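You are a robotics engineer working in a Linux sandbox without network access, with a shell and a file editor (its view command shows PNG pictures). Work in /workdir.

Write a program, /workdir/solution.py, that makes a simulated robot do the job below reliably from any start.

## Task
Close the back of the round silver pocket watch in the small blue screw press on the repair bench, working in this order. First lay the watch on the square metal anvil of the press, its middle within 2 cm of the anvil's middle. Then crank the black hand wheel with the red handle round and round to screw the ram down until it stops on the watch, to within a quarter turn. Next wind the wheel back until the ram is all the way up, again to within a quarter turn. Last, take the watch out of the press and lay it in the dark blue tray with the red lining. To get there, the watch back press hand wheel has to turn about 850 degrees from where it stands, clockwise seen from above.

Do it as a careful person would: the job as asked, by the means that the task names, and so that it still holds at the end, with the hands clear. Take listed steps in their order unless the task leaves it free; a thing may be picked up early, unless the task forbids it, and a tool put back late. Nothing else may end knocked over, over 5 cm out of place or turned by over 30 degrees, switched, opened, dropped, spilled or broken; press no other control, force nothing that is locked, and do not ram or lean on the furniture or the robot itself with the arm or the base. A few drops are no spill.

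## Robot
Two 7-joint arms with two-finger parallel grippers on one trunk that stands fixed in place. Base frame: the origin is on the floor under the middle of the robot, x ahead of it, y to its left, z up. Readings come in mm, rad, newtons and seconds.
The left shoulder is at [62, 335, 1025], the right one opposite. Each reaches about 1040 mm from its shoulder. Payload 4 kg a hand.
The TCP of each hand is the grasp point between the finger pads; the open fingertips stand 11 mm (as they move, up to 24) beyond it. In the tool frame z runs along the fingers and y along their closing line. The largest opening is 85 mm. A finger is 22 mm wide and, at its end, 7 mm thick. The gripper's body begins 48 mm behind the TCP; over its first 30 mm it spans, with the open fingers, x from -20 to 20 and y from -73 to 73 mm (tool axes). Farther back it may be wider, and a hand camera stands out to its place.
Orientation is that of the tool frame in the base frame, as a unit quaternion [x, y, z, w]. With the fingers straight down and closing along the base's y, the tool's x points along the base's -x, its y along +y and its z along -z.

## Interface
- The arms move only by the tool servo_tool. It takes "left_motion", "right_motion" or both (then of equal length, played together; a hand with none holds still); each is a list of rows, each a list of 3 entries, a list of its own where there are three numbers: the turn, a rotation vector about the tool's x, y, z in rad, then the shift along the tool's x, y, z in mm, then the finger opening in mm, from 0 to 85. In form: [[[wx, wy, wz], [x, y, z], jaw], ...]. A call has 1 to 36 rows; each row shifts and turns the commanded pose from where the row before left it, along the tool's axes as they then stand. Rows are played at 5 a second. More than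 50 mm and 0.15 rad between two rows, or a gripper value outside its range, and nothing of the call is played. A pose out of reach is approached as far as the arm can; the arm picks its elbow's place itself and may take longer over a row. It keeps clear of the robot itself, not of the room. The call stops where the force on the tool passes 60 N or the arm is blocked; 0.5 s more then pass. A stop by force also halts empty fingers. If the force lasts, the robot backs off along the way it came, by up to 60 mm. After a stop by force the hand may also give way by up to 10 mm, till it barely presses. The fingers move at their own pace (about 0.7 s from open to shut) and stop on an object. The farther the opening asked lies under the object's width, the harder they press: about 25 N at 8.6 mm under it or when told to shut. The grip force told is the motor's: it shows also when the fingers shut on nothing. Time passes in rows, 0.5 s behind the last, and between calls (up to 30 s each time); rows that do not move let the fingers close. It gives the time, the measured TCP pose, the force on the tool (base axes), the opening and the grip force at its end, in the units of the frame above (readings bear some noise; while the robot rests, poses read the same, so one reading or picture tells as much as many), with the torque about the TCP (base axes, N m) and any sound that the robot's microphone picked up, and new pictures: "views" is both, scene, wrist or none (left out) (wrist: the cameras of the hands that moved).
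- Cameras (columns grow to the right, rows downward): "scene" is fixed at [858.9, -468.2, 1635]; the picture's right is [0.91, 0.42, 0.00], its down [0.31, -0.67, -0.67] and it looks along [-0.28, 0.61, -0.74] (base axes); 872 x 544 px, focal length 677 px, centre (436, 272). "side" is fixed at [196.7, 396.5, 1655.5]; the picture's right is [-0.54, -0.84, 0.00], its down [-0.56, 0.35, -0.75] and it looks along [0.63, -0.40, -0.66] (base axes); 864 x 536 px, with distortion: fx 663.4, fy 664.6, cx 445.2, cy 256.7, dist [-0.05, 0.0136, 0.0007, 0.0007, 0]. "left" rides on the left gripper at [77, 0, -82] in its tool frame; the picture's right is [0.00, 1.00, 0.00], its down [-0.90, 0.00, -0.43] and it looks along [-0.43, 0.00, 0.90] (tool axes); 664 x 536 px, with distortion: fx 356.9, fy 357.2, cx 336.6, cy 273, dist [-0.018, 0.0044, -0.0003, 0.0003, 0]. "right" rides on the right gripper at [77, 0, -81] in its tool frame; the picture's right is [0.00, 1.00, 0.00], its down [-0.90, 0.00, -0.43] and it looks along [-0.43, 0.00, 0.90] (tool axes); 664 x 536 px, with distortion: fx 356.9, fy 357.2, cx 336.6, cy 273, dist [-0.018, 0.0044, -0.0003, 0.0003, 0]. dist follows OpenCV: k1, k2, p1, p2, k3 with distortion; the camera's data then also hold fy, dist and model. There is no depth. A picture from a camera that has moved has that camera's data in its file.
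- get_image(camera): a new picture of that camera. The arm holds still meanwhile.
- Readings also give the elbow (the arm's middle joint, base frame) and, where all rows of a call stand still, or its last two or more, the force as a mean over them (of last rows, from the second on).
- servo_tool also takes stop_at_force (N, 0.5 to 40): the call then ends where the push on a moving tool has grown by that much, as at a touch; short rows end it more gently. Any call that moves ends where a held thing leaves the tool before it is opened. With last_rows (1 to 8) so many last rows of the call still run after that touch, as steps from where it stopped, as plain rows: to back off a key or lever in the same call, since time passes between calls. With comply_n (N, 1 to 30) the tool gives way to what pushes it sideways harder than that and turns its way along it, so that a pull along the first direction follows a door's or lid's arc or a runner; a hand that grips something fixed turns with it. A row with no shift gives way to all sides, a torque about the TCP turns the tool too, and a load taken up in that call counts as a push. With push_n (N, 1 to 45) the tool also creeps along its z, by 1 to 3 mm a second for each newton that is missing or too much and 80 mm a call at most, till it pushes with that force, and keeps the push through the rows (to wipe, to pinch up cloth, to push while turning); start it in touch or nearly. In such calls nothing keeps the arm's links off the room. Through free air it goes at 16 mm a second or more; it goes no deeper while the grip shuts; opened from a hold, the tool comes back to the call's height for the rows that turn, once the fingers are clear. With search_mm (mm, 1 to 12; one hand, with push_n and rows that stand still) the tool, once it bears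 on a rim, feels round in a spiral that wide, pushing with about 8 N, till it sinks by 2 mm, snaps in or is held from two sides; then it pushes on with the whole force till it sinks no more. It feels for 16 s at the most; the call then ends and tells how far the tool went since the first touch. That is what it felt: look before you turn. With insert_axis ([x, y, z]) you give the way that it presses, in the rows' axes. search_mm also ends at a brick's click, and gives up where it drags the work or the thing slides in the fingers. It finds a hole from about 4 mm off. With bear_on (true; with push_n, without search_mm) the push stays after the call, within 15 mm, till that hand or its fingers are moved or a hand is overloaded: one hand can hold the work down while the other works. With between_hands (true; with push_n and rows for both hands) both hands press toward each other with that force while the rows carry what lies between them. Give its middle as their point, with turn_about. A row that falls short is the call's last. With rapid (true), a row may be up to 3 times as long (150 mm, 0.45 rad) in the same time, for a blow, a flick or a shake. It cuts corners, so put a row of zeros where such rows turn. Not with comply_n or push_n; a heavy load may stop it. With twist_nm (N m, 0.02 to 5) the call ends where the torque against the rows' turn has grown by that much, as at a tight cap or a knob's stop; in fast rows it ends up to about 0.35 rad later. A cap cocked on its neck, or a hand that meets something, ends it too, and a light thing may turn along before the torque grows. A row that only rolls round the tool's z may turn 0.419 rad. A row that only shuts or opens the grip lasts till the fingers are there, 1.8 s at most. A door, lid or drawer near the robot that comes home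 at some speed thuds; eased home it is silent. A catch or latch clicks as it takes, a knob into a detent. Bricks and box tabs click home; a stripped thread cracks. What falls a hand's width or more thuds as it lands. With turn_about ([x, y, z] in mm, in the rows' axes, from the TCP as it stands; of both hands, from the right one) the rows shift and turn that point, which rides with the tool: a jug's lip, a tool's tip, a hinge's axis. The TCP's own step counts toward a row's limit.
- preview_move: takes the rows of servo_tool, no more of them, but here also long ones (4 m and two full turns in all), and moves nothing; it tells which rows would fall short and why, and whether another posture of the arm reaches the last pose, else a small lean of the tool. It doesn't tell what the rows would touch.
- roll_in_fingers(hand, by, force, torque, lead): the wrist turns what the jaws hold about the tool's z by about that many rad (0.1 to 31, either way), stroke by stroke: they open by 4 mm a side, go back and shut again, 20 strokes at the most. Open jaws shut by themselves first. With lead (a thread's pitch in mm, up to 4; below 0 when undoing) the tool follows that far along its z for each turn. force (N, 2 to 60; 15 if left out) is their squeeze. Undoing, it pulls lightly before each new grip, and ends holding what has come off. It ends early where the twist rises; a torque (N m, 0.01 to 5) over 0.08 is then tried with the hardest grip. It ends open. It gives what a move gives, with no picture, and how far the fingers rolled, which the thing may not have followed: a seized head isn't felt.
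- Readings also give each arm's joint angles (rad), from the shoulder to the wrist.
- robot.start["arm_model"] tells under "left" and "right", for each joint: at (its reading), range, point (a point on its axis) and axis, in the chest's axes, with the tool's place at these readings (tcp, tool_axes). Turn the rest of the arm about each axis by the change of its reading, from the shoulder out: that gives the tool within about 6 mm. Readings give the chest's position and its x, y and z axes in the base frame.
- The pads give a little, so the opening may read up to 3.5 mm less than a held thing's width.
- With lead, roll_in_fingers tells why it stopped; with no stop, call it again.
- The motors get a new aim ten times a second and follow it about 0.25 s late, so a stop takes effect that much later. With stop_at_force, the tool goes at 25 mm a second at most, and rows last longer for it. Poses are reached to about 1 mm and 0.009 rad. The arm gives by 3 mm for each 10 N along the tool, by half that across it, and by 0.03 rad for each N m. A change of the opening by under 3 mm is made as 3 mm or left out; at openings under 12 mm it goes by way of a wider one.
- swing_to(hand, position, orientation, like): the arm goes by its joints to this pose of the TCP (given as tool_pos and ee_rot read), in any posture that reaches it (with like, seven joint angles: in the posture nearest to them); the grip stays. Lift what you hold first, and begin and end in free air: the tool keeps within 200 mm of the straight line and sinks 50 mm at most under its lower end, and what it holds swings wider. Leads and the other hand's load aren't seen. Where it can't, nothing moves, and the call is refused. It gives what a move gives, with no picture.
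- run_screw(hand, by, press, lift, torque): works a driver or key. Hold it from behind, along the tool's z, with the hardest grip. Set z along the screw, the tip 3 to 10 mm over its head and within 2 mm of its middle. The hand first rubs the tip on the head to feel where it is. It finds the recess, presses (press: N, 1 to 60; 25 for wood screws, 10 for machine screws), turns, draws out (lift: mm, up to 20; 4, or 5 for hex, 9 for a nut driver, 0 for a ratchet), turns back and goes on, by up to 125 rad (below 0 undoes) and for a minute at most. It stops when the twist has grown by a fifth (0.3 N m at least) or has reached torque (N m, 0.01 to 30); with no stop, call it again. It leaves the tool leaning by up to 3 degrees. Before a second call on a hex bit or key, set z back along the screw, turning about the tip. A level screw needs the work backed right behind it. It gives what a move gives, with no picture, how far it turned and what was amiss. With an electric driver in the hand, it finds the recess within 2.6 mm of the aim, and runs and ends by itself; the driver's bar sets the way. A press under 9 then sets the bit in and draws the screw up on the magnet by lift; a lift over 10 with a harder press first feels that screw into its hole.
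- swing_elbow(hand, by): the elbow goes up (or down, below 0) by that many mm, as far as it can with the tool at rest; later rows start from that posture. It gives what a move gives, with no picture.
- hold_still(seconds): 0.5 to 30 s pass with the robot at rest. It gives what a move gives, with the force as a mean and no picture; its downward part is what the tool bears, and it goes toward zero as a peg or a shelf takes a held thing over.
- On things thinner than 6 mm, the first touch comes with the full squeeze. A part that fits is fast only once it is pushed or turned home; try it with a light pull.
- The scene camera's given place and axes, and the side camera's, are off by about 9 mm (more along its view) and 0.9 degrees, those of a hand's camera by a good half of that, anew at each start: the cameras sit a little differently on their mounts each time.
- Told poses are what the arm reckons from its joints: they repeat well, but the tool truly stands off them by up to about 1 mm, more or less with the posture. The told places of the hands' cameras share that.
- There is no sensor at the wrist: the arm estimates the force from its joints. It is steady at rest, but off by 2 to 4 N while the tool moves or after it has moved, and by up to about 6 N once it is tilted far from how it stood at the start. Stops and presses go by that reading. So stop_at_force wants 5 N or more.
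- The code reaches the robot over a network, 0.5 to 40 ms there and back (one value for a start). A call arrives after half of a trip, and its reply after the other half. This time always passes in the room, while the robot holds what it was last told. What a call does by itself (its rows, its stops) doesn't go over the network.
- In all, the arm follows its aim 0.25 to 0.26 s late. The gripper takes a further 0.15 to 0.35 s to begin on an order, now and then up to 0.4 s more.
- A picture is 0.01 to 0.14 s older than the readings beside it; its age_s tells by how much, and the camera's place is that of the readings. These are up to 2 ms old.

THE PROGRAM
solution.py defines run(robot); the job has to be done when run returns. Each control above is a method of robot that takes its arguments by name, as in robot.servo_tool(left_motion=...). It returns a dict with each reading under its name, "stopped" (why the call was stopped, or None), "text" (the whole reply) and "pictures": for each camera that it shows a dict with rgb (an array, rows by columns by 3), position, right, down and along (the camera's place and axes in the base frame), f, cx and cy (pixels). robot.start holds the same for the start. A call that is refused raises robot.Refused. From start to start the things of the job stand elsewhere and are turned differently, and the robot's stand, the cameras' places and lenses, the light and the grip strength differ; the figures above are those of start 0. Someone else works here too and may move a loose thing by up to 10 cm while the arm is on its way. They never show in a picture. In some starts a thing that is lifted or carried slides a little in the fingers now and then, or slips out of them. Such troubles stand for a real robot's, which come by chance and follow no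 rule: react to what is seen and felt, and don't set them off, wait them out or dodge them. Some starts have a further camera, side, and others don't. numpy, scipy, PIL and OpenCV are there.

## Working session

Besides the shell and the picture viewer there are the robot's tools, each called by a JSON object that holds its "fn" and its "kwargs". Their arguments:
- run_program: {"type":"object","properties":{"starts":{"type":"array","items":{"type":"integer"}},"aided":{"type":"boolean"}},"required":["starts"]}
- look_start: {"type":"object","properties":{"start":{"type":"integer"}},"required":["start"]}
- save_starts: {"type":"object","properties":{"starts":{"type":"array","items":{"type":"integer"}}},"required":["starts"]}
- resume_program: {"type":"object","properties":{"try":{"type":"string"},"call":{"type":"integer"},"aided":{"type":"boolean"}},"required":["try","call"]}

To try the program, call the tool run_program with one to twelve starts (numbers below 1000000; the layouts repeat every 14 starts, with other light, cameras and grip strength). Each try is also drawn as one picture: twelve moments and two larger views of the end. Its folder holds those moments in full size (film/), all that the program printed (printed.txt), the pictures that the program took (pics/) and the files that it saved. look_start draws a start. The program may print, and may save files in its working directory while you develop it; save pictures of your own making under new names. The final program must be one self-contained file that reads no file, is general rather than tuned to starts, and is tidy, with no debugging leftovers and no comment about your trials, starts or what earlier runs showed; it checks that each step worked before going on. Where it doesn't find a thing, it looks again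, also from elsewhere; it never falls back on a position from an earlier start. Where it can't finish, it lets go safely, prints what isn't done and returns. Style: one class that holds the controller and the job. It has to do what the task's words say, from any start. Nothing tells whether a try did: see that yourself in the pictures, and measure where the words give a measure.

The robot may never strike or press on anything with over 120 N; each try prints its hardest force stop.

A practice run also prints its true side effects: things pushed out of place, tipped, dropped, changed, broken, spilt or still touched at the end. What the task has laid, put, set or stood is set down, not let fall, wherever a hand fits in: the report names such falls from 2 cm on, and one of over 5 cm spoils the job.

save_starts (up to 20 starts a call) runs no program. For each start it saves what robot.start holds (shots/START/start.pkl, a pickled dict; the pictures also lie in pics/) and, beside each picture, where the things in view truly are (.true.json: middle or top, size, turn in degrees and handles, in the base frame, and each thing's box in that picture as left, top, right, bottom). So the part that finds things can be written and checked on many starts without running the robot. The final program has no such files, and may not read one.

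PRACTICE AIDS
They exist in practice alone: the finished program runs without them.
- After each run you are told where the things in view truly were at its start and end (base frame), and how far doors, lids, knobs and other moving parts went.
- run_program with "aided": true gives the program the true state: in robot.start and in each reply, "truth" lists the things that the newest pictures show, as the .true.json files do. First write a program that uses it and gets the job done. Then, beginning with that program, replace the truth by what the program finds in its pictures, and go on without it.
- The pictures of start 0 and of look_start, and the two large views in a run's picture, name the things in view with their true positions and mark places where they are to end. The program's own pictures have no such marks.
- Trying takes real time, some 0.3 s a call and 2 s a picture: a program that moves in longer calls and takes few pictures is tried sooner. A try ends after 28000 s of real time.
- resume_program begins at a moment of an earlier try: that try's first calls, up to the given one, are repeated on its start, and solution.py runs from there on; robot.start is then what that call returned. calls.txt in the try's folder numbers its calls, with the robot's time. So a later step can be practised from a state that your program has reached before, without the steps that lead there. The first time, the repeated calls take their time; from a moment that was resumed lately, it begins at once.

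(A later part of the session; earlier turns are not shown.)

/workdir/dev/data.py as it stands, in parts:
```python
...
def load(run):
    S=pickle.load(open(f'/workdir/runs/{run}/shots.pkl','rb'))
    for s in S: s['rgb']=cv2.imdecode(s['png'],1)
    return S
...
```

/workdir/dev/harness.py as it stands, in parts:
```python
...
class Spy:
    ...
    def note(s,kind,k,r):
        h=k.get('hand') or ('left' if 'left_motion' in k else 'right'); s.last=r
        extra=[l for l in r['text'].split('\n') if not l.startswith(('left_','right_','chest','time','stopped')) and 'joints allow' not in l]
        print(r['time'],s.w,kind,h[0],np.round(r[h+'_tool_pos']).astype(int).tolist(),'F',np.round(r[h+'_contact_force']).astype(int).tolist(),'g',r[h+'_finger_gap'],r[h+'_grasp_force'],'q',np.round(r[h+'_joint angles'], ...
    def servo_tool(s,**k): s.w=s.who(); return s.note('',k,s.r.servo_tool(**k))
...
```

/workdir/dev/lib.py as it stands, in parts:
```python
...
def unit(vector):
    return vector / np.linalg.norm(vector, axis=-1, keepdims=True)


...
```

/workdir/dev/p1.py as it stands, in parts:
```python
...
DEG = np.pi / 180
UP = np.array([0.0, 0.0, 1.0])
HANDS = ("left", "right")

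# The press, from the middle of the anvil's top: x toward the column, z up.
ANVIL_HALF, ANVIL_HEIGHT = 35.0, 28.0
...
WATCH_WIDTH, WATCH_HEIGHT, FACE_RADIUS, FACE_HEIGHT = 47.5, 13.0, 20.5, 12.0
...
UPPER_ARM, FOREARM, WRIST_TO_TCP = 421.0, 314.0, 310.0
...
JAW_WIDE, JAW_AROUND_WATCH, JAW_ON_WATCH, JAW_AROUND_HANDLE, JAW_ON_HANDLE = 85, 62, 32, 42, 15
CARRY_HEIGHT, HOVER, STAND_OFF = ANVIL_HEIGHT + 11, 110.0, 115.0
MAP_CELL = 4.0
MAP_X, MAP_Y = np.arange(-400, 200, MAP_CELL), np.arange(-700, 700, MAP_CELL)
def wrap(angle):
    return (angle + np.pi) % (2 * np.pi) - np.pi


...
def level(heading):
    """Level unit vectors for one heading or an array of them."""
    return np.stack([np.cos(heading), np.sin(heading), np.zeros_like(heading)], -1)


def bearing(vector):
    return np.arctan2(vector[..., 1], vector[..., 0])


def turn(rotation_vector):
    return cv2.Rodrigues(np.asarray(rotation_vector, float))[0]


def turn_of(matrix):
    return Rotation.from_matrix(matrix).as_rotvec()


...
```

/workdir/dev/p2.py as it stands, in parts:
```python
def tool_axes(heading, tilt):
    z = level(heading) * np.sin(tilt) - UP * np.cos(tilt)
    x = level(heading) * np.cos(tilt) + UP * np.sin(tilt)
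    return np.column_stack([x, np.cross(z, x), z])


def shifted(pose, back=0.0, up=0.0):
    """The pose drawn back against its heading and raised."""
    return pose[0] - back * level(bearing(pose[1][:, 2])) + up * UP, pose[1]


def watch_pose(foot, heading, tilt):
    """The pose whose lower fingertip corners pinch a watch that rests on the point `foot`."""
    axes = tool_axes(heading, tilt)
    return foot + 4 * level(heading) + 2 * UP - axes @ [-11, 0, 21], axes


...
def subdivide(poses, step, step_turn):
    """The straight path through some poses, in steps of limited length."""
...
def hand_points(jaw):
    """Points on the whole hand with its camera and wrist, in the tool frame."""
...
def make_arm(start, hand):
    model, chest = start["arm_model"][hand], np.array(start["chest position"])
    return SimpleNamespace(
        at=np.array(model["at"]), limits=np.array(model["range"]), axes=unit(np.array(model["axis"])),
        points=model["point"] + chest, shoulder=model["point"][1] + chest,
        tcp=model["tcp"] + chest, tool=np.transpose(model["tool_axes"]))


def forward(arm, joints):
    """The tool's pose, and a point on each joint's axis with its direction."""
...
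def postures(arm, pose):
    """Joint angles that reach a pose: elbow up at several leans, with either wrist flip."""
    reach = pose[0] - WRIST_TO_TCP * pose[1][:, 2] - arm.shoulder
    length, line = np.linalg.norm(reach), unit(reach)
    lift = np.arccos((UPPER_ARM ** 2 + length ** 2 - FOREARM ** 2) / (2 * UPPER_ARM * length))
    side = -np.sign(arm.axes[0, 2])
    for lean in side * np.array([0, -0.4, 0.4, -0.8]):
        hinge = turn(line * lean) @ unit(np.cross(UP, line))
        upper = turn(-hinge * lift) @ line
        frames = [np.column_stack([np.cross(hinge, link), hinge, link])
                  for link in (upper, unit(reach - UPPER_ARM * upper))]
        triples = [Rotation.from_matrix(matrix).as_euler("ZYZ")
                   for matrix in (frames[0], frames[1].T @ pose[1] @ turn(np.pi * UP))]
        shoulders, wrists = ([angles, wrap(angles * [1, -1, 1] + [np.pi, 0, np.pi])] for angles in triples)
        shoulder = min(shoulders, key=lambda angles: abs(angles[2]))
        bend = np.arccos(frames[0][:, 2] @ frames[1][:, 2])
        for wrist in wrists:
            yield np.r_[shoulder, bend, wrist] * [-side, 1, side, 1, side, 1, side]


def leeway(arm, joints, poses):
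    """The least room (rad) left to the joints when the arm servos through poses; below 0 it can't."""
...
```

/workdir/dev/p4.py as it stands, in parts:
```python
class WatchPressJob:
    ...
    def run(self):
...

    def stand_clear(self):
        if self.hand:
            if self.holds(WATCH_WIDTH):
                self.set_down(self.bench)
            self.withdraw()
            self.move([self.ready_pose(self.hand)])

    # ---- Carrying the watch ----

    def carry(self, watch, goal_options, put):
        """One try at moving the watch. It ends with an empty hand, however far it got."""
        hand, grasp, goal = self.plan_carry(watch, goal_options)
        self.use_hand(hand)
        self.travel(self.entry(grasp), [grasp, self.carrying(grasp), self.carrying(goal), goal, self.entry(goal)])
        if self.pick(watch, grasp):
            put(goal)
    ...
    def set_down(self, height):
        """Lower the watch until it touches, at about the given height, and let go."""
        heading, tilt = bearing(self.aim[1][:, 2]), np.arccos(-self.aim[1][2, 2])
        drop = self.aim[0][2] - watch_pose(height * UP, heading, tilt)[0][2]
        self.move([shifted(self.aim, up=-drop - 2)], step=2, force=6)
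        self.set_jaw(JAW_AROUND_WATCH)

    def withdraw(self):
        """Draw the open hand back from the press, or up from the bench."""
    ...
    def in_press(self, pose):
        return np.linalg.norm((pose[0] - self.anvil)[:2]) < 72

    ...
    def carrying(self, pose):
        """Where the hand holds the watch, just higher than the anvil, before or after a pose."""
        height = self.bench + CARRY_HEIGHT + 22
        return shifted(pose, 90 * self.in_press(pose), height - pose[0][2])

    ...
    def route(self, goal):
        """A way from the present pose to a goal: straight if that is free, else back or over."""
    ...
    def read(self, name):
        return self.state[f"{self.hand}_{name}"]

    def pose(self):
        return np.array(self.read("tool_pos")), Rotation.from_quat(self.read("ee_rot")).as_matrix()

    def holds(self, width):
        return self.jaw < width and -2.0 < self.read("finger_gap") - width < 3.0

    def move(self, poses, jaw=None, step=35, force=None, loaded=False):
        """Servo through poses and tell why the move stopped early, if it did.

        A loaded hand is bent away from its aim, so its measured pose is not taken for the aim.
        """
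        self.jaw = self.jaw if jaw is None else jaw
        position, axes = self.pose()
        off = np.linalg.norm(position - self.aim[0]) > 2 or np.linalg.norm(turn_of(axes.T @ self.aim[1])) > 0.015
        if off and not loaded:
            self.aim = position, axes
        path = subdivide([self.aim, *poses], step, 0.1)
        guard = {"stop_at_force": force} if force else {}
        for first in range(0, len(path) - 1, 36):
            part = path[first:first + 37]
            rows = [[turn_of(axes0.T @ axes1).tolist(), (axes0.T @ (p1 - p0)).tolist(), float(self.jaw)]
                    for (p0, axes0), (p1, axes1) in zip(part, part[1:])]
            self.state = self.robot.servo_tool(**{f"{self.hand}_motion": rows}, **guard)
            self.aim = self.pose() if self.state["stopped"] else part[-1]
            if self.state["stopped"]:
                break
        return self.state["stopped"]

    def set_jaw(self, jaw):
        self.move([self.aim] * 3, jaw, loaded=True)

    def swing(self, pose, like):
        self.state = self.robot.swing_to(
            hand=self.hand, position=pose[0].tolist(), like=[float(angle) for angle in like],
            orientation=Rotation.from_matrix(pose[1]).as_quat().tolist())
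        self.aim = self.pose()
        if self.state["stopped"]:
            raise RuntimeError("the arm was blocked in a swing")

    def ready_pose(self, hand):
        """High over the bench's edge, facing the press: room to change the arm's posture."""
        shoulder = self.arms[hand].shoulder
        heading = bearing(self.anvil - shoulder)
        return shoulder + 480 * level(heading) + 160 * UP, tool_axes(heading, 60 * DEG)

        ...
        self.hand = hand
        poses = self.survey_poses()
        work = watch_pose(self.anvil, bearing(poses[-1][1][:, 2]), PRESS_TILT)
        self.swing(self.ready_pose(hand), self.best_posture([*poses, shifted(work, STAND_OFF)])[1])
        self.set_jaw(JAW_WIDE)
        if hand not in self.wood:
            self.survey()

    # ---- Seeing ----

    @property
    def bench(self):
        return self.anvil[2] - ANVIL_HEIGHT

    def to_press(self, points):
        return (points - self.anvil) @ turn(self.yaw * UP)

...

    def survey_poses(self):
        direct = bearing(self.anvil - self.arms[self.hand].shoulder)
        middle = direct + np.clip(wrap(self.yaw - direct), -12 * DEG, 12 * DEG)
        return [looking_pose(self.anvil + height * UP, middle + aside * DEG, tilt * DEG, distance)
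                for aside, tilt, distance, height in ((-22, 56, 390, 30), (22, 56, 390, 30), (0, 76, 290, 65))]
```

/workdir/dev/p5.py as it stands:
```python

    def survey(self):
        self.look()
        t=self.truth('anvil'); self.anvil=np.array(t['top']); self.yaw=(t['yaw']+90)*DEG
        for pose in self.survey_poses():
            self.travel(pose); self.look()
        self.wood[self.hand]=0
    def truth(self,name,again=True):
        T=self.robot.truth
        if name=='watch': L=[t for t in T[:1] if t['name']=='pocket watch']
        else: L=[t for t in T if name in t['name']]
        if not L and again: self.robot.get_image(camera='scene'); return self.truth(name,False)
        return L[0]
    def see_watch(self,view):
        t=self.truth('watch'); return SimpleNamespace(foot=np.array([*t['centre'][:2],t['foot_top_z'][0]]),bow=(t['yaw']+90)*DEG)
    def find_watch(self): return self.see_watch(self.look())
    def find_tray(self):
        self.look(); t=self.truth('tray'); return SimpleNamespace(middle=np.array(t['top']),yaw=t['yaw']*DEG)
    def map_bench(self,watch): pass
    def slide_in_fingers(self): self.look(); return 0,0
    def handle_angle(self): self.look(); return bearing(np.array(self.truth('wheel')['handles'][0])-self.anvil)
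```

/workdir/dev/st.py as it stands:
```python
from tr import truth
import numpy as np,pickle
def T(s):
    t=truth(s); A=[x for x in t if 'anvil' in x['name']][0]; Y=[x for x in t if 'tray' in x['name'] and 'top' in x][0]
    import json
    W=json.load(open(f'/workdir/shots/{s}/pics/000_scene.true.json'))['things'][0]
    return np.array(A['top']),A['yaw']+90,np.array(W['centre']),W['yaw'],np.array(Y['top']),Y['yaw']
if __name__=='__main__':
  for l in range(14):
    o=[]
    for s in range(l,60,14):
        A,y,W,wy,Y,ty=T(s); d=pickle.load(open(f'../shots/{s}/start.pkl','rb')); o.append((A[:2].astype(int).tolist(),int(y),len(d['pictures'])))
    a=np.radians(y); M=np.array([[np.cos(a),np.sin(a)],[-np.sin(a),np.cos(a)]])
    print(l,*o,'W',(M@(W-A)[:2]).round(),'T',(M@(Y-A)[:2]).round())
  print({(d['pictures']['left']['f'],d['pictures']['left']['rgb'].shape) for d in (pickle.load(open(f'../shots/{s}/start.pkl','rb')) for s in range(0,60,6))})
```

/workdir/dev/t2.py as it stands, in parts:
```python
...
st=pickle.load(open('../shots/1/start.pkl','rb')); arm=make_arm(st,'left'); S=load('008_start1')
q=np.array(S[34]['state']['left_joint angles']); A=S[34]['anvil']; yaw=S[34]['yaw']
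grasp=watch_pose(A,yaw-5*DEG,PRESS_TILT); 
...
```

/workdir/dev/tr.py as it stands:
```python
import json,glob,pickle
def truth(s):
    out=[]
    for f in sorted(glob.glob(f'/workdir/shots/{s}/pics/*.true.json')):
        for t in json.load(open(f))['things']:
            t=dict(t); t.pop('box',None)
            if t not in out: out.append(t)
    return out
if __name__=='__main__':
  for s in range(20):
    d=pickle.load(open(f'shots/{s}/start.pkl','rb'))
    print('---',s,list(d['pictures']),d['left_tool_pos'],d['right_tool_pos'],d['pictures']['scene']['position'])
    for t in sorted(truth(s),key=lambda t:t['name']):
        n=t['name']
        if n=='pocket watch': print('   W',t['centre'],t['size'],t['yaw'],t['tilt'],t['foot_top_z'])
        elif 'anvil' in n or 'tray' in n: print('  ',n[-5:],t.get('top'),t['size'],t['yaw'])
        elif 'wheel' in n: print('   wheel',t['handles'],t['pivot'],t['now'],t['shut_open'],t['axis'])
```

```bash
cd /workdir/dev && python - <<'E'
s=open('p4.py').read()
def rep(a,b):
    global s
    assert s.count(a)==1,(s.count(a),a)
    s=s.replace(a,b)
def between(a,b,new):
    global s
    i=s.index(a); j=s.index(b,i); s=s[:i]+new+s[j:]
between('    def stand_clear','    # ---- Carrying','''    def stand_clear(self):
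        if self.holds(WATCH_WIDTH):
            self.set_down(self.bench)
        self.withdraw()
        self.retreat()

''')
rep('''        if self.holds(WATCH_WIDTH):
            self.set_down(self.bench)
        self.withdraw()

    def pick''','''        if self.holds(WATCH_WIDTH):
            self.move(self.route(self.carrying(grasp)), step=20)
            self.set_down(self.bench)
        self.withdraw()

    def pick''')
rep('''        self.move([shifted(self.aim, up=-drop - 2)], step=2, force=6)
''','''        if self.move([shifted(self.aim, up=-drop - 2)], step=2, force=6) == OUT_OF_REACH:
            raise RuntimeError("the arm can't lower the watch")
''')
rep("90 * self.in_press(pose)","105 * self.in_press(pose)")
between('            self.aim = self.pose() if self.state','    def set_jaw','''            short = np.linalg.norm(self.pose()[0] - part[-1][0]) > (35 if loaded else 10)
            if short or self.state["stopped"]:
                self.aim = self.pose()
                return self.state["stopped"] or OUT_OF_REACH
            self.aim = part[-1]
        return None

''')
between('    def ready_pose','    # ---- Seeing','''    def fold(self, wrist):
        """Swing the arm in, high up and with the wrist straight, where its joints are free to spin."""
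        arm = self.arms[self.hand]
        toward = bearing(self.anvil - arm.shoulder) * np.sign(arm.axes[0, 2])
        joints = np.array([toward, -0.2, 0, 2.1, wrist[0], 0.08 * np.sign(wrist[1]), wrist[2]])
        self.swing(forward(arm, joints)[:2], joints)

    def raised(self, pose):
        rise = max(0, self.bench + SAFE_HEIGHT - pose[0][2])
        return shifted(pose, min(rise, 30), rise)

    def retreat(self):
        self.move([self.raised(self.aim)])
        self.fold(self.read("joint angles")[4:])

    def best_posture(self, pose, then=()):
        arm = self.arms[self.hand]
        scored = [(min(leeway(arm, joints, then), 0.4), joints) for joints in postures(arm, pose)]
        return max(scored, key=lambda option: option[0], default=(-np.inf, None))

    def change_posture(self, pose, joints):
        self.retreat()
        self.fold(joints[4:])
        self.swing(pose, joints)

    def travel(self, goal, then=()):
        """Go to a pose in free air, in a posture that can go on through the poses `then`."""
        room = leeway(self.arms[self.hand], np.array(self.read("joint angles")), [*self.route(goal), *then])
        if room < 0.1:
            better, joints = self.best_posture(self.raised(goal), [goal, *then])
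            if better > max(room, -0.15) + 0.1:
                self.change_posture(self.raised(goal), joints)
        return self.move(self.route(goal))

    def use_hand(self, hand):
        """Park the other hand in front of its shoulder, bring this one up and survey the press."""
        if hand == self.hand:
            return
        used, self.hand = self.hand, HANDS[hand == HANDS[0]]
        park = self.arms[self.hand].shoulder + [310, 0, 200], tool_axes(0.0, 0.2) if used else self.pose()[1]
        if used:
            self.change_posture(park, self.best_posture(park)[1])
        else:
            self.swing(park, self.read("joint angles"))
        self.hand, self.jaw = hand, JAW_WIDE
        self.aim = self.pose()
        heading = bearing(self.anvil - self.arms[hand].shoulder)
        ready = self.arms[hand].shoulder + 510 * level(heading) + 130 * UP, tool_axes(heading, 66 * DEG)
        self.change_posture(ready, self.best_posture(ready)[1])
        if hand not in self.wood:
            self.survey()

''')
open('p4.py','w').write(s)
s=open('p1.py').read()
rep("CARRY_HEIGHT, HOVER, STAND_OFF = ANVIL_HEIGHT + 11, 110.0, 115.0\n","CARRY_HEIGHT, HOVER, SAFE_HEIGHT, STAND_OFF = ANVIL_HEIGHT + 11, 110.0, 250.0, 115.0\n")
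rep('HANDS = ("left", "right")\n','HANDS = ("left", "right")\nOUT_OF_REACH = "out of reach"\n')
open('p1.py','w').write(s)
s=open('p2.py').read()
rep('''    lift = np.arccos(''','''    if not 250 < length < UPPER_ARM + FOREARM - 5:
        return
    lift = np.arccos(''')
open('p2.py','w').write(s)
s=open('p5.py').read()
rep('''        for pose in self.survey_poses():
            self.travel(pose); self.look()''','''        poses=self.survey_poses()
        while poses:
            self.travel(poses.pop(0),poses); self.look()''')
open('p5.py','w').write(s)
E
cat > fake.py <<'E'
import sys,pickle,numpy as np
exec(open('p1.py').read()+open('p2.py').read()+open('p4.py').read())
from st import T
np.set_printoptions(precision=2,suppress=True,linewidth=200)
class Fake:
    class Refused(Exception): pass
    def __init__(s,n,rng):
        s.start=pickle.load(open(f'../shots/{n}/start.pkl','rb')); s.arms={h:make_arm(s.start,h) for h in HANDS}; s.rng=rng
        s.q={h:np.array(s.start[h+'_joint angles']) for h in HANDS}; s.gap={h:85 for h in HANDS}; s.ev=[]; s.room=9; s.elbow=1e9; s.dev=0; s.sink=0; s.clear=1e9
        A,y,W,wy,Y,ty=T(n); s.A,s.yaw=A,y*DEG; s.W=np.r_[W[:2],A[2]-28]; s.bow=(wy+90)*DEG; s.Y=Y; s.ty=ty*DEG
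        if rng:
            d=rng.uniform(50,100)*level(rng.uniform(0,7)); 
            if np.linalg.norm((s.W+d-A)[:2])>110: s.W=s.W+d
            d=rng.uniform(50,100)*level(rng.uniform(0,7)); 
            if np.linalg.norm((s.Y+d-A)[:2])>160: s.Y=s.Y+d
        s.held=False; s.angle=s.yaw; s.now=180*DEG
    def state(s,stopped=None):
        r=dict(stopped=stopped)
        for h in HANDS:
            p,R=forward(s.arms[h],s.q[h])[:2]; r.update({h+'_tool_pos':p,h+'_ee_rot':Rotation.from_matrix(R).as_quat(),h+'_joint angles':s.q[h],h+'_finger_gap':s.gap[h]})
        return r
    def swing_to(s,hand,position,orientation,like):
        arm=s.arms[hand]; F=[forward(arm,s.q[hand]+(np.array(like)-s.q[hand])*t) for t in np.linspace(0,1,15)]; P=np.array([f[0] for f in F])
        s.sink=max(s.sink,min(P[0,2],P[-1,2])-P[:,2].min()); s.dev=max(s.dev,np.linalg.norm(P-np.linspace(P[0],P[-1],15),axis=1).max())
        H=np.vstack([f[0]+hand_points(85)@f[1].T for f in F]); L=(H-s.A)@turn(s.yaw*UP); s.clear=min(s.clear,np.maximum(np.hypot(L[:,0],L[:,1])-50,L[:,2]-220).min())
        s.q[hand]=np.array(like); s.ev.append('s'); return s.state()
    def servo_tool(s,stop_at_force=None,**k):
        h=list(k)[0].split('_')[0]; arm=s.arms[h]; p,R=forward(arm,s.q[h])[:2]; R=Rotation.from_matrix(R).as_matrix(); q=s.q[h]; stop=None
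        for w,d,jaw in k[h+'_motion']:
            p1,R1=p+R@d,R@turn(w)
            for pp,RR in subdivide([(p,R),(p1,R1)],8,.03)[1:]:
                for _ in range(3):
                    tcp,tool,pts,hg=forward(arm,q); miss=np.r_[(pp-tcp)/300,turn_of(RR@tool.T)]; J=np.vstack([np.cross(hg,tcp-pts).T/300,hg.T])
                    q=np.clip(q+J.T@np.linalg.solve(J@J.T+3e-4*np.eye(6),miss)+np.random.randn(7)*.0005*(_==0),*arm.limits.T)
                s.room=min(s.room,np.minimum(q-arm.limits[:,0],arm.limits[:,1]-q).min()); s.elbow=min(s.elbow,pts[3,2]-s.A[2]+28)
            p,R=p1,R1
            if jaw==15 and s.gap[h]==17:
                a=bearing(p+4*R[:,2]-s.A); n=s.now-wrap(a-s.angle)
                if not 0<=n<=1055*DEG: stop='force'; break
                s.now,s.angle=n,a
            if jaw==32: s.gap[h]=47; s.held=True
            elif jaw==15: s.gap[h]=17
            else:
                s.gap[h]=jaw
                if s.held:
                    s.held=False; hd=bearing(R[:,2]); s.W=p-watch_pose(np.zeros(3),hd,np.arccos(-R[2,2]))[0]+2*UP; s.ev.append('|'+h[0]+'%d|'%round(wrap(hd-s.yaw)/DEG)); s.bow=None
        s.q[h]=q
        if np.linalg.norm(forward(arm,q)[0]-p)>5: s.ev.append('SHORT')
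        return s.state(stop)
class J(WatchPressJob):
    def survey(self):
        poses=self.survey_poses()
        self.robot.ev.append('[')
        while poses: self.travel(poses.pop(0),poses)
        self.wood[self.hand]=0; self.robot.ev.append(']')
    def look(self): pass
    def see_watch(self,view=None): return SimpleNamespace(foot=self.robot.W,bow=self.robot.bow)
    def find_watch(self,*a): return self.see_watch()
    def find_tray(self): return SimpleNamespace(middle=self.robot.Y,yaw=self.robot.ty)
    def map_bench(self,w): pass
    def slide_in_fingers(self): return 0,0
    def handle_angle(self): return self.robot.angle
    def find_press(self):
        self.anvil,self.yaw=self.robot.A,self.robot.yaw; self.relief = np.zeros((len(MAP_X), len(MAP_Y)), np.float32)
        self.use_hand(min(HANDS, key=lambda hand: np.linalg.norm(self.anvil - self.arms[hand].shoulder)))
import io,contextlib
for n in range(int(sys.argv[1]),int(sys.argv[2])):
    r=Fake(n,np.random.default_rng(n) if len(sys.argv)>3 else None); o=io.StringIO()
    with contextlib.redirect_stdout(o): J(r).run()
    print(n,''.join(r.ev)[4:-1].replace('sss','S'),'room %.2f elb %d dev %d sink %d clr %d'%(r.room,r.elbow,r.dev,r.sink,r.clear),[l for l in o.getvalue().split('\n') if 'Stopped' in l] or '',flush=True)
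E
export OMP_NUM_THREADS=1; time (python fake.py 0 30 > f0.txt 2>&1 & python fake.py 30 60 x > f1.txt 2>&1; wait); cat f0.txt f1.txt
```

```text
0 [S]|l-10||l-20| room 0.32 elb 350 dev 67 sink 27 clr 96 
1 [S]S|l-5||l-30| room 0.31 elb 336 dev 85 sink 43 clr 58 
2 [S]|r20||r20| room 0.08 elb 308 dev 82 sink 18 clr 107 
3 [S]S|r30|S|r30| room 0.00 elb 339 dev 59 sink 33 clr 82 
4 [S]|l0||l-15| room 0.21 elb 309 dev 98 sink 37 clr 112 
5 [S]|l-10||l-40| room 0.32 elb 316 dev 95 sink 50 clr 119 
6 [S]|l-10||l-20| room 0.24 elb 304 dev 83 sink 38 clr 117 
7 [S]|l5||l-5| room 0.08 elb 300 dev 172 sink 33 clr 112 
8 [SHORTS]S|r30||r25| room 0.00 elb 324 dev 104 sink 14 clr 99 
9 [SHORTS]|r25||r25| room 0.00 elb 379 dev 70 sink 24 clr 116 
10 [S]|l-5||l-20| room 0.32 elb 356 dev 90 sink 46 clr 120 
11 [SHORT]S|r25|SS|r25| room 0.00 elb 300 dev 353 sink 29 clr 54 
12 [S]SHORTSHORT|r30|S|r-25| room 0.00 elb 339 dev 78 sink 25 clr 76 
13 [SHORT]S|r30||r10| room 0.00 elb 300 dev 395 sink 18 clr 124 
14 [S]|l-10|S|l-20| room 0.26 elb 357 dev 71 sink 35 clr 70 
15 [S]|l5||l-10| room 0.17 elb 310 dev 320 sink 108 clr 112 
16 [S]|r20||r20| room 0.00 elb 310 dev 80 sink 36 clr 107 
17 [SHORT]S|r30|SS|r30| room 0.00 elb 319 dev 354 sink 26 clr 72 
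18 [S]|l0||l-15| room 0.29 elb 308 dev 69 sink 25 clr 105 
19 [S]|l-10||l-40| room 0.32 elb 318 dev 94 sink 49 clr 119 
20 [S]|l-10||l-20| room 0.32 elb 303 dev 83 sink 39 clr 117 
21 [S]|l5||l-5| room 0.12 elb 301 dev 292 sink 32 clr 112 
22 [SHORTS]|r30||r25| room 0.00 elb 241 dev 157 sink 98 clr 114 
23 [SHORTS]|r25||r25| room 0.00 elb 381 dev 271 sink 6 clr 112 
24 [S]|l-5||l-20| room 0.31 elb 352 dev 91 sink 50 clr 119 
25 [S]|l-15||l-20| room 0.23 elb 362 dev 80 sink 37 clr 103 
26 [S]S|l10||l0| room 0.19 elb 326 dev 112 sink 34 clr 86 
27 [S]|l-10||l-35| room 0.20 elb 274 dev 139 sink 39 clr 121 
28 [S]|l-15||l-20| room 0.32 elb 371 dev 90 sink 47 clr 98 
29 [S]|l5||l-10| room 0.06 elb 309 dev 320 sink 18 clr 112 
30 [SHORTS]S|r20||r10| room 0.00 elb 438 dev 81 sink 42 clr 90 
31 [SHORT]S|r30|S|r30| room 0.00 elb 319 dev 347 sink 30 clr 48 
32 []|l0||l-15| room 0.09 elb 355 dev 54 sink 24 clr 133 
33 [S]|l-10||l-20| room 0.30 elb 345 dev 92 sink 50 clr 120 
34 [S]|l-10||l-20| room 0.21 elb 303 dev 83 sink 40 clr 121 
35 [S]|l5||l-5| room 0.00 elb 245 dev 386 sink 71 clr 108 
36 [S]|r30|S|r15| room 0.02 elb 349 dev 73 sink 20 clr 81 
37 [S]S|r25|S|r25| room 0.14 elb 373 dev 75 sink 25 clr 94 
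38 [S]|l-5||l-25| room 0.26 elb 323 dev 103 sink 48 clr 116 
39 [S]|l-15||l-20| room 0.30 elb 382 dev 80 sink 37 clr 106 
40 [S]S|l10||l0| room 0.29 elb 327 dev 109 sink 26 clr 86 
41 [S]SS[S]|r15||r0| room 0.00 elb 263 dev 254 sink 41 clr 73 
42 [S]|l-10||l-20| room 0.30 elb 318 dev 171 sink 30 clr 102 
43 [S]S|l-5||l-30| room 0.15 elb 263 dev 120 sink 39 clr 58 
44 [S]|r20||r20| room 0.07 elb 300 dev 109 sink 66 clr 99 
45 [S]|r30||r25| room 0.08 elb 329 dev 60 sink 14 clr 110 
46 [S]|l0||l-15| room 0.16 elb 306 dev 217 sink 31 clr 112 
47 [S]|l-10||l-40| room 0.29 elb 285 dev 97 sink 52 clr 118 
48 [S]S|l-10||l-20| room 0.32 elb 283 dev 143 sink 38 clr 54 
49 [S]|l5||l-10| room 0.00 elb 237 dev 392 sink 30 clr 108 
50 [S]|r30|S|r30| room 0.00 elb 355 dev 48 sink 19 clr 82 
51 [SHORTS]|r25||r30| room 0.00 elb 378 dev 87 sink 22 clr 101 
52 [S]|l-5||l-25| room 0.32 elb 322 dev 94 sink 49 clr 119 
53 [SHORT]S|r25|S|r25| room 0.00 elb 319 dev 361 sink 1 clr 28 
54 [S]S|l10||l-5| room 0.20 elb 327 dev 109 sink 34 clr 86 
55 [S]|l-10||l-35| room 0.29 elb 257 dev 84 sink 40 clr 120 
56 [S]|l-10|S|l-35| room 0.06 elb 236 dev 251 sink 24 clr 70 
57 [S]|l5||l-10| room 0.28 elb 308 dev 95 sink 59 clr 86 
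58 [S]S|l10||l5| room 0.04 elb 317 dev 194 sink 35 clr 90 
59 [S]S|r30|S|r30| room 0.30 elb 352 dev 84 sink 52 clr 65 
real	0m51.605s
user	1m38.654s
sys	0m0.510s
```

```bash
cd /workdir/dev && cat > ed.py <<'E'
class F:
    def __init__(s,n): s.n=n; s.s=open(n).read()
    def __enter__(s): return s
    def __exit__(s,t,*a):
        if t is None: open(s.n,'w').write(s.s)
    def rep(s,a,b):
        assert s.s.count(a)==1,(s.s.count(a),a)
        s.s=s.s.replace(a,b)
    def between(s,a,b,new):
        i=s.s.index(a); j=s.s.index(b,i) if b else len(s.s); s.s=s.s[:i]+new+s.s[j:]
E
python - <<'E'
from ed import F
with F('p4.py') as f:
    f.between('    def retreat(self)','    def travel','''    def best_posture(self, pose, then=()):
        arm = self.arms[self.hand]
        scored = [(min(leeway(arm, joints, then), 0.4) - 0.03 * abs(joints[2]), joints)
                  for joints in postures(arm, pose)]
        return max(scored, key=lambda option: option[0], default=(-np.inf, None))

    def change_posture(self, pose, joints):
        self.rise()
        if np.abs(joints - self.joints())[2::2].max() > 0.6:
            self.fold(self.joints()[4:])
            self.fold(joints[4:])
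        self.swing(pose, joints)

''')
    f.rep('''    def best_posture''','''    def rise(self):
        self.move([self.raised(self.aim)])

    def best_posture''')
    f.rep('''        self.withdraw()
        self.retreat()
''','''        self.withdraw()
        self.rise()
        self.fold(self.joints()[4:])
''')
    f.rep('np.array(self.read("joint angles")), [*self.route','self.joints(), [*self.route')
    f.rep('self.swing(park, self.read("joint angles"))','self.swing(park, self.joints())')
    f.rep('''    def holds(''','''    def joints(self):
        return np.array(self.read("joint angles"))

    def holds(''')
    f.between("        heading = bearing(self.anvil - self.arms[hand].shoulder)\n        ready","        if hand not in self.wood","")
    f.between('    def survey_poses',None,'''    def overlook(self, target, back, height, tilt=66 * DEG):
        """Look from `back` before a target and `height` over the bench, the arm in one upright plane."""
        shoulder = self.arms[self.hand].shoulder
        heading = bearing(target - shoulder)
        position = shoulder + np.clip((target - shoulder) @ level(heading) - back, 530, 800) * level(heading)
        pose = np.r_[position[:2], self.bench + height], tool_axes(heading, tilt)
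        self.jaw = JAW_WIDE
        self.change_posture(pose, self.best_posture(pose)[1])
        return self.look()
''')
new='''        self.overlook(self.anvil,600,310)
        across=np.cross(UP,unit(self.anvil-self.arms[self.hand].shoulder))
        self.overlook(self.anvil+170*across,270,270)
        self.overlook(self.anvil-170*across,270,270)
        self.overlook(self.anvil,160,205,72*DEG)
'''
with F('fake.py') as f:
    f.between("        poses=self.survey_poses()","        self.wood[self.hand]=0","        self.robot.ev.append('[')\n"+new)
    f.rep("''.join(r.ev)[4:-1].replace('sss','S')","''.join(r.ev)[1:-1].replace('[ssssss]','.').replace('sss','S')")
with F('p5.py') as f:
    f.between("        poses=self.survey_poses()","        self.wood[self.hand]=0",new)
E
export OMP_NUM_THREADS=1; time (python fake.py 0 30 > f0.txt 2>&1 & python fake.py 30 60 x > f1.txt 2>&1; wait); cat f0.txt f1.txt
```

```text
0 .|l-10||l-20| room 0.29 elb 444 dev 68 sink 27 clr 64 
1 .|l-5||l-30| room 0.31 elb 332 dev 107 sink 30 clr 90 
2 .|r20||r20| room 0.08 elb 422 dev 99 sink 52 clr 107 
3 .S|r30|S|r30| room 0.18 elb 339 dev 59 sink 33 clr 82 
4 .S|l0||l-15| room 0.21 elb 399 dev 66 sink 37 clr 52 
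5 .|l-10||l-40| room 0.32 elb 345 dev 103 sink 26 clr 84 
6 .S|l-10||l-20| room 0.24 elb 320 dev 146 sink 33 clr 75 
7 .|l5||l-5| room 0.08 elb 447 dev 58 sink 33 clr 105 
8 .S|r30||r25| room 0.24 elb 324 dev 40 sink 14 clr 106 
9 .S|r25|S|r25| room 0.25 elb 372 dev 46 sink 24 clr 93 
10 .S|l-5||l-20| room 0.33 elb 363 dev 72 sink 23 clr 65 
11 .S|r25|SS|r25| room 0.15 elb 300 dev 107 sink 29 clr 54 
12 .|r30||r-25| room 0.07 elb 361 dev 71 sink 25 clr 90 
13 .S|r30||r10| room 0.11 elb 340 dev 61 sink 18 clr 107 
14 .|l-10||l-20| room 0.26 elb 318 dev 110 sink 35 clr 54 
15 .|l5||l-10| room 0.17 elb 442 dev 157 sink 108 clr 97 
16 .|r20||r20| room 0.26 elb 423 dev 94 sink 47 clr 98 
17 .S|r30|SS|r30| room 0.12 elb 353 dev 64 sink 26 clr 72 
18 .S|l0||l-15| room 0.27 elb 397 dev 63 sink 25 clr 52 
19 .|l-10||l-40| room 0.32 elb 347 dev 103 sink 25 clr 85 
20 .S|l-10||l-20| room 0.30 elb 319 dev 148 sink 28 clr 74 
21 .|l5||l-5| room 0.12 elb 445 dev 55 sink 28 clr 101 
22 .S|r30||r25| room 0.09 elb 329 dev 45 sink 5 clr 107 
23 .S|r25|S|r25| room 0.06 elb 375 dev 45 sink 3 clr 93 
24 .S|l-5||l-20| room 0.31 elb 359 dev 73 sink 28 clr 65 
25 .|l-15||l-20| room 0.23 elb 327 dev 109 sink 37 clr 42 
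26 .S|l10||l0| room 0.19 elb 327 dev 112 sink 34 clr 101 
27 .S|l-10|s|l-35| room 0.20 elb 276 dev 183 sink 34 clr 79 
28 .|l-15|s|l-20| room 0.33 elb 408 dev 55 sink 26 clr 78 
29 .|l5||l-10| room 0.06 elb 442 dev 82 sink 18 clr 106 
30 .|r20||r10| room 0.24 elb 440 dev 76 sink 42 clr 104 
31 .S|r30|S|r30| room 0.31 elb 341 dev 77 sink 30 clr 48 
32 .S|l0||l-15| room 0.09 elb 402 dev 65 sink 24 clr 84 
33 .|l-10||l-20| room 0.30 elb 320 dev 131 sink 22 clr 61 
34 .S|l-10||l-20| room 0.21 elb 318 dev 147 sink 37 clr 75 
35 .|l5||l-5| room 0.25 elb 450 dev 107 sink 71 clr 106 
36 .S|r30|S|r15| room 0.02 elb 348 dev 38 sink 1 clr 81 
37 .S|r25|S|r25| room 0.14 elb 372 dev 48 sink 17 clr 94 
38 .S|l-5||l-25| room 0.26 elb 329 dev 100 sink 32 clr 61 
39 .|l-15||l-20| room 0.30 elb 395 dev 86 sink 29 clr 78 
40 .S|l10||l0| room 0.29 elb 327 dev 108 sink 26 clr 101 
41 .s.|r15||r0| room 0.32 elb 326 dev 86 sink 27 clr 100 
42 .|l-10|s|l-20| room 0.30 elb 405 dev 59 sink 30 clr 87 
43 .|l-5||l-30| room 0.17 elb 264 dev 161 sink 23 clr 94 
44 .S|r20||r20| room 0.07 elb 394 dev 83 sink 14 clr 80 
45 .S|r30|S|r25| room 0.07 elb 353 dev 60 sink 14 clr 75 
46 .S|l0||l-15| room 0.16 elb 396 dev 67 sink 31 clr 53 
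47 .|l-10||l-40| room 0.29 elb 320 dev 83 sink 29 clr 78 
48 .S|l-10||l-20| room 0.34 elb 287 dev 140 sink 25 clr 54 
49 .|l5||l-10| room 0.19 elb 447 dev 56 sink 28 clr 100 
50 .S|r30|S|r30| room 0.22 elb 328 dev 60 sink 19 clr 82 
51 .S|r25||r30| room 0.12 elb 371 dev 63 sink 22 clr 106 
52 .S|l-5||l-25| room 0.33 elb 328 dev 126 sink 28 clr 44 
53 .S|r25|S|r25| room 0.22 elb 319 dev 84 sink 1 clr 28 
54 .S|l10||l-5| room 0.20 elb 327 dev 107 sink 34 clr 102 
55 .|l-10||l-35| room 0.33 elb 179 dev 188 sink 25 clr 55 
56 .|l-10||l-35| room 0.04 elb 254 dev 175 sink 24 clr 72 
57 .|l5||l-10| room 0.28 elb 443 dev 95 sink 59 clr 105 
58 .|l10||l5| room 0.04 elb 470 dev 38 sink 0 clr 94 
59 .S|r30|S|r30| room 0.30 elb 352 dev 84 sink 52 clr 65 
real	0m44.741s
user	1m27.422s
sys	0m0.316s
```

```bash
cd /workdir/dev && sed -n '/# ---- Moving/,$p' p4.py && python - <<'E'
from ed import F
with F('fake.py') as f:
    if 'VERB' not in f.s:
        f.rep("        s.q[hand]=np.array(like); s.ev.append('s')","        if VERB and min(P[0,2],P[-1,2])-P[:,2].min()>42: print('  sink',len(s.ev),s.q[hand],np.array(like),P[0],P[-1],P[:,2].min())\n        s.q[hand]=np.array(like); s.ev.append('s')")
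        f.rep("        s.q[h]=q\n","        s.q[h]=q\n        if VERB and np.minimum(q-arm.limits[:,0],arm.limits[:,1]-q).min()<0.13: print('  room',len(s.ev),q)\n")
        f.rep("class Fake:","import os; VERB=os.environ.get('V')\nclass Fake:")
E
export OMP_NUM_THREADS=1; for n in 2 13 15 22 35 36 56 57 58; do V=1 python fake.py $n $((n+1)) | tail -4; done
```

```text
    # ---- Moving ----

    def read(self, name):
        return self.state[f"{self.hand}_{name}"]

    def pose(self):
        return np.array(self.read("tool_pos")), Rotation.from_quat(self.read("ee_rot")).as_matrix()

    def joints(self):
        return np.array(self.read("joint angles"))

    def holds(self, width):
        return self.jaw < width and -2.0 < self.read("finger_gap") - width < 3.0

    def move(self, poses, jaw=None, step=35, force=None, loaded=False):
        """Servo through poses and tell why the move stopped early, if it did.

        A loaded hand is bent away from its aim, so its measured pose is not taken for the aim.
        """
        self.jaw = self.jaw if jaw is None else jaw
        position, axes = self.pose()
        off = np.linalg.norm(position - self.aim[0]) > 2 or np.linalg.norm(turn_of(axes.T @ self.aim[1])) > 0.015
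        if off and not loaded:
            self.aim = position, axes
        path = subdivide([self.aim, *poses], step, 0.1)
        guard = {"stop_at_force": force} if force else {}
        for first in range(0, len(path) - 1, 36):
            part = path[first:first + 37]
            rows = [[turn_of(axes0.T @ axes1).tolist(), (axes0.T @ (p1 - p0)).tolist(), float(self.jaw)]
                    for (p0, axes0), (p1, axes1) in zip(part, part[1:])]
            self.state = self.robot.servo_tool(**{f"{self.hand}_motion": rows}, **guard)
            short = np.linalg.norm(self.pose()[0] - part[-1][0]) > (35 if loaded else 10)
            if short or self.state["stopped"]:
                self.aim = self.pose()
                return self.state["stopped"] or OUT_OF_REACH
            self.aim = part[-1]
        return None

    def set_jaw(self, jaw):
        self.move([self.aim] * 3, jaw, loaded=True)

    def swing(self, pose, like):
        self.state = self.robot.swing_to(
            hand=self.hand, position=pose[0].tolist(), like=[float(angle) for angle in like],
            orientation=Rotation.from_matrix(pose[1]).as_quat().tolist())
        self.aim = self.pose()
        if self.state["stopped"]:
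            raise RuntimeError("the arm was blocked in a swing")

    def fold(self, wrist):
        """Swing the arm in, high up and with the wrist straight, where its joints are free to spin."""
        arm = self.arms[self.hand]
        toward = bearing(self.anvil - arm.shoulder) * np.sign(arm.axes[0, 2])
        joints = np.array([toward, -0.2, 0, 2.1, wrist[0], 0.08 * np.sign(wrist[1]), wrist[2]])
        self.swing(forward(arm, joints)[:2], joints)

    def raised(self, pose):
        rise = max(0, self.bench + SAFE_HEIGHT - pose[0][2])
        return shifted(pose, min(rise, 30), rise)

    def rise(self):
        self.move([self.raised(self.aim)])

    def best_posture(self, pose, then=()):
        arm = self.arms[self.hand]
        scored = [(min(leeway(arm, joints, then), 0.4) - 0.03 * abs(joints[2]), joints)
                  for joints in postures(arm, pose)]
        return max(scored, key=lambda option: option[0], default=(-np.inf, None))

    def change_posture(self, pose, joints):
        self.rise()
        if np.abs(joints - self.joints())[2::2].max() > 0.6:
            self.fold(self.joints()[4:])
            self.fold(joints[4:])
        self.swing(pose, joints)

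    def travel(self, goal, then=()):
        """Go to a pose in free air, in a posture that can go on through the poses `then`."""
        room = leeway(self.arms[self.hand], self.joints(), [*self.route(goal), *then])
        if room < 0.1:
            better, joints = self.best_posture(self.raised(goal), [goal, *then])
            if better > max(room, -0.15) + 0.1:
                self.change_posture(self.raised(goal), joints)
        return self.move(self.route(goal))

    def use_hand(self, hand):
        """Park the other hand in front of its shoulder, bring this one up and survey the press."""
        if hand == self.hand:
            return
        used, self.hand = self.hand, HANDS[hand == HANDS[0]]
        park = self.arms[self.hand].shoulder + [310, 0, 200], tool_axes(0.0, 0.2) if used else self.pose()[1]
        if used:
            self.change_posture(park, self.best_posture(park)[1])
        else:
            self.swing(park, self.joints())
        self.hand, self.jaw = hand, JAW_WIDE
        self.aim = self.pose()
        if hand not in self.wood:
            self.survey()

    # ---- Seeing ----

    @property
    def bench(self):
        return self.anvil[2] - ANVIL_HEIGHT

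    def to_press(self, points):
        return (points - self.anvil) @ turn(self.yaw * UP)

    def from_press(self, points):
        return self.anvil + points @ turn(self.yaw * UP).T

    def to_map(self, points):
        return (self.to_press(points)[..., 1::-1] - [MAP_Y[0], MAP_X[0]]) / MAP_CELL

    def tray_distance(self, points):
        """How far points lie outside the tray's lining; below 0 within it."""
        local = (points - self.tray.middle) @ turn(self.tray.yaw * UP)
        return (np.abs(local[..., :2]) - LINING_HALF).max(-1)

    def look(self):
        picture = self.robot.get_image(camera=self.hand)["pictures"][self.hand]
        view = make_view(picture, self.mounts[self.hand])
        view.hand, view.pose, view.gap = self.hand, self.pose(), self.read("finger_gap")
        return view

    def find_press(self):
        pictures = self.robot.start["pictures"].values()
        self.anvil, self.yaw, likeness = search_press([make_view(p, np.zeros(6)) for p in pictures])
        self.relief = np.zeros((len(MAP_X), len(MAP_Y)), np.float32)
        self.use_hand(min(HANDS, key=lambda hand: np.linalg.norm(self.anvil - self.arms[hand].shoulder)))

    def overlook(self, target, back, height, tilt=66 * DEG):
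        """Look from `back` before a target and `height` over the bench, the arm in one upright plane."""
        shoulder = self.arms[self.hand].shoulder
        heading = bearing(target - shoulder)
        position = shoulder + np.clip((target - shoulder) @ level(heading) - back, 530, 800) * level(heading)
        pose = np.r_[position[:2], self.bench + height], tool_axes(heading, tilt)
        self.jaw = JAW_WIDE
        self.change_posture(pose, self.best_posture(pose)[1])
        return self.look()
2 .|r20||r20| room 0.08 elb 422 dev 97 sink 50 clr 107 
13 .S|r30||r10| room 0.11 elb 343 dev 61 sink 18 clr 107 
15 .|l5||l-10| room 0.17 elb 442 dev 157 sink 108 clr 97 
22 .S|r30||r25| room 0.09 elb 329 dev 46 sink 6 clr 107 
35 .|l5||l-5| room 0.25 elb 449 dev 107 sink 71 clr 106 
36 .S|r30|S|r25| room 0.02 elb 325 dev 61 sink 3 clr 81 
56 .|l-10||l-20| room 0.34 elb 317 dev 110 sink 24 clr 54 
57 .|l5||l-10| room 0.28 elb 442 dev 95 sink 58 clr 105 
58 .|l10||l5| room 0.04 elb 470 dev 38 sink 0 clr 94 
```

```bash
cd /workdir/dev && grep -n "VERB" fake.py | cut -c1-160; tail -5 fake.py | cut -c1-200
```

```text
5:import os; VERB=os.environ.get('V')
27:        if VERB and min(P[0,2],P[-1,2])-P[:,2].min()>42: print('  sink',len(s.ev),s.q[hand],np.array(like),P[0],P[-1],P[:,2].min())
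50:        if VERB and np.minimum(q-arm.limits[:,0],arm.limits[:,1]-q).min()<0.13: print('  room',len(s.ev),q)
import io,contextlib
for n in range(int(sys.argv[1]),int(sys.argv[2])):
    r=Fake(n,np.random.default_rng(n) if len(sys.argv)>3 else None); o=io.StringIO()
    with contextlib.redirect_stdout(o): J(r).run()
    print(n,''.join(r.ev)[1:-1].replace('[ssssss]','.').replace('sss','S'),'room %.2f elb %d dev %d sink %d clr %d'%(r.room,r.elbow,r.dev,r.sink,r.clear),[l for l in o.getvalue().split('\n') if 'Stopp
```

```bash
cd /workdir/dev && sed -i "s/P\[:,2\].min())$/P[:,2].min(),file=sys.stderr)/; s/len(s.ev),q)$/len(s.ev),q,file=sys.stderr)/" fake.py; export OMP_NUM_THREADS=1; for n in 2 13 15 22 35 36 57 58; do V=1 python fake.py $n $((n+1)) 2>&1 | tail -4; done
```

```text
  room 2 [ 1.53 -0.29  1.03  1.32  0.27  1.97  2.72]
  sink 11 [ 1.34  0.48  1.61  2.   -0.86  0.26  0.4 ] [ 0.01 -0.2   0.    2.1  -0.86  0.08  0.4 ] [ 617.56 -358.78 1103.  ] [ 560.53 -305.82 1220.79] 1052.155321309364
2 .|r20||r20| room 0.08 elb 422 dev 97 sink 50 clr 107 
  room 2 [ 1.72 -0.13  1.08  1.26  0.13  1.94  2.55]
13 .S|r30||r10| room 0.11 elb 343 dev 61 sink 18 clr 107 
  sink 2 [-1.05  0.56 -2.    1.48  0.53  1.87  2.3 ] [-0.17 -0.2   0.    2.1   0.53  0.08  2.3 ] [ 349.82  298.11 1172.43] [ 549.55  425.99 1215.27] 1063.471713170754
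15 .|l5||l-10| room 0.17 elb 442 dev 157 sink 108 clr 97 
  room 2 [ 1.48 -0.37  0.92  1.4   0.32  1.95  2.67]
22 .S|r30||r25| room 0.09 elb 329 dev 43 sink 5 clr 107 
  sink 2 [ 1.05  0.36  1.66  1.37 -0.37  1.79 -2.62] [-0.13 -0.2   0.    2.1  -0.37  0.08 -2.62] [ 416.44  350.45 1173.58] [ 555.62  385.16 1214.09] 1101.9709966360676
35 .|l5||l-5| room 0.25 elb 449 dev 107 sink 71 clr 106 
  room 2 [ 1.73 -0.4   1.01  1.31  0.38  2.03  2.56]
36 .S|r30|S|r25| room 0.02 elb 325 dev 61 sink 3 clr 81 
  sink 2 [ 0.75  0.31  1.49  1.34 -0.32  1.76 -2.47] [-0.17 -0.2   0.    2.1  -0.32  0.08 -2.47] [ 411.95  433.83 1172.91] [ 552.51  406.35 1213.44] 1113.9469310203067
57 .|l5||l-10| room 0.28 elb 442 dev 95 sink 58 clr 105 
  room 2 [-1.69 -0.35 -0.95  1.33 -0.31  2.   -2.51]
58 .|l10||l5| room 0.04 elb 470 dev 38 sink 0 clr 94 
```

```bash
cd /workdir/dev && python - <<'E'
from ed import F
with F('p4.py') as f:
    f.between('    def swing(self','    def fold','''    def swing(self, pose, like):
        """Go to a pose by the joints; in two stages where the hand would dip on the way."""
        halfway = (self.joints() + like) / 2
        position, axes = forward(self.arms[self.hand], halfway)[:2]
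        dip = min(self.pose()[0][2], pose[0][2]) - position[2]
        stages = [((position + dip * UP, axes), halfway)] if dip > 25 else []
        for (position, axes), joints in [*stages, (pose, like)]:
            self.state = self.robot.swing_to(hand=self.hand, position=position.tolist(), like=joints.tolist(),
                                             orientation=Rotation.from_matrix(axes).as_quat().tolist())
            self.aim = self.pose()
            if self.state["stopped"]:
                raise RuntimeError("the arm was blocked in a swing")

''')
    f.rep('[310, 0, 200]','[300, 0, 160]')
E
export OMP_NUM_THREADS=1; for n in 15 35 36; do V=1 python fake.py $n $((n+1)) 2>&1 | tail -2; done; cat p1.py p2.py p4.py p5.py harness.py > ../solution.py
```

```text
15 [SSs]|l5||l-10| room 0.17 elb 442 dev 54 sink 0 clr 97 
35 [SSs]|l5||l-5| room 0.25 elb 449 dev 29 sink 2 clr 106 
  room 2 [ 1.73 -0.4   1.01  1.31  0.37  2.02  2.56]
36 .S|r30|S|r25| room 0.02 elb 325 dev 61 sink 3 clr 81 
```

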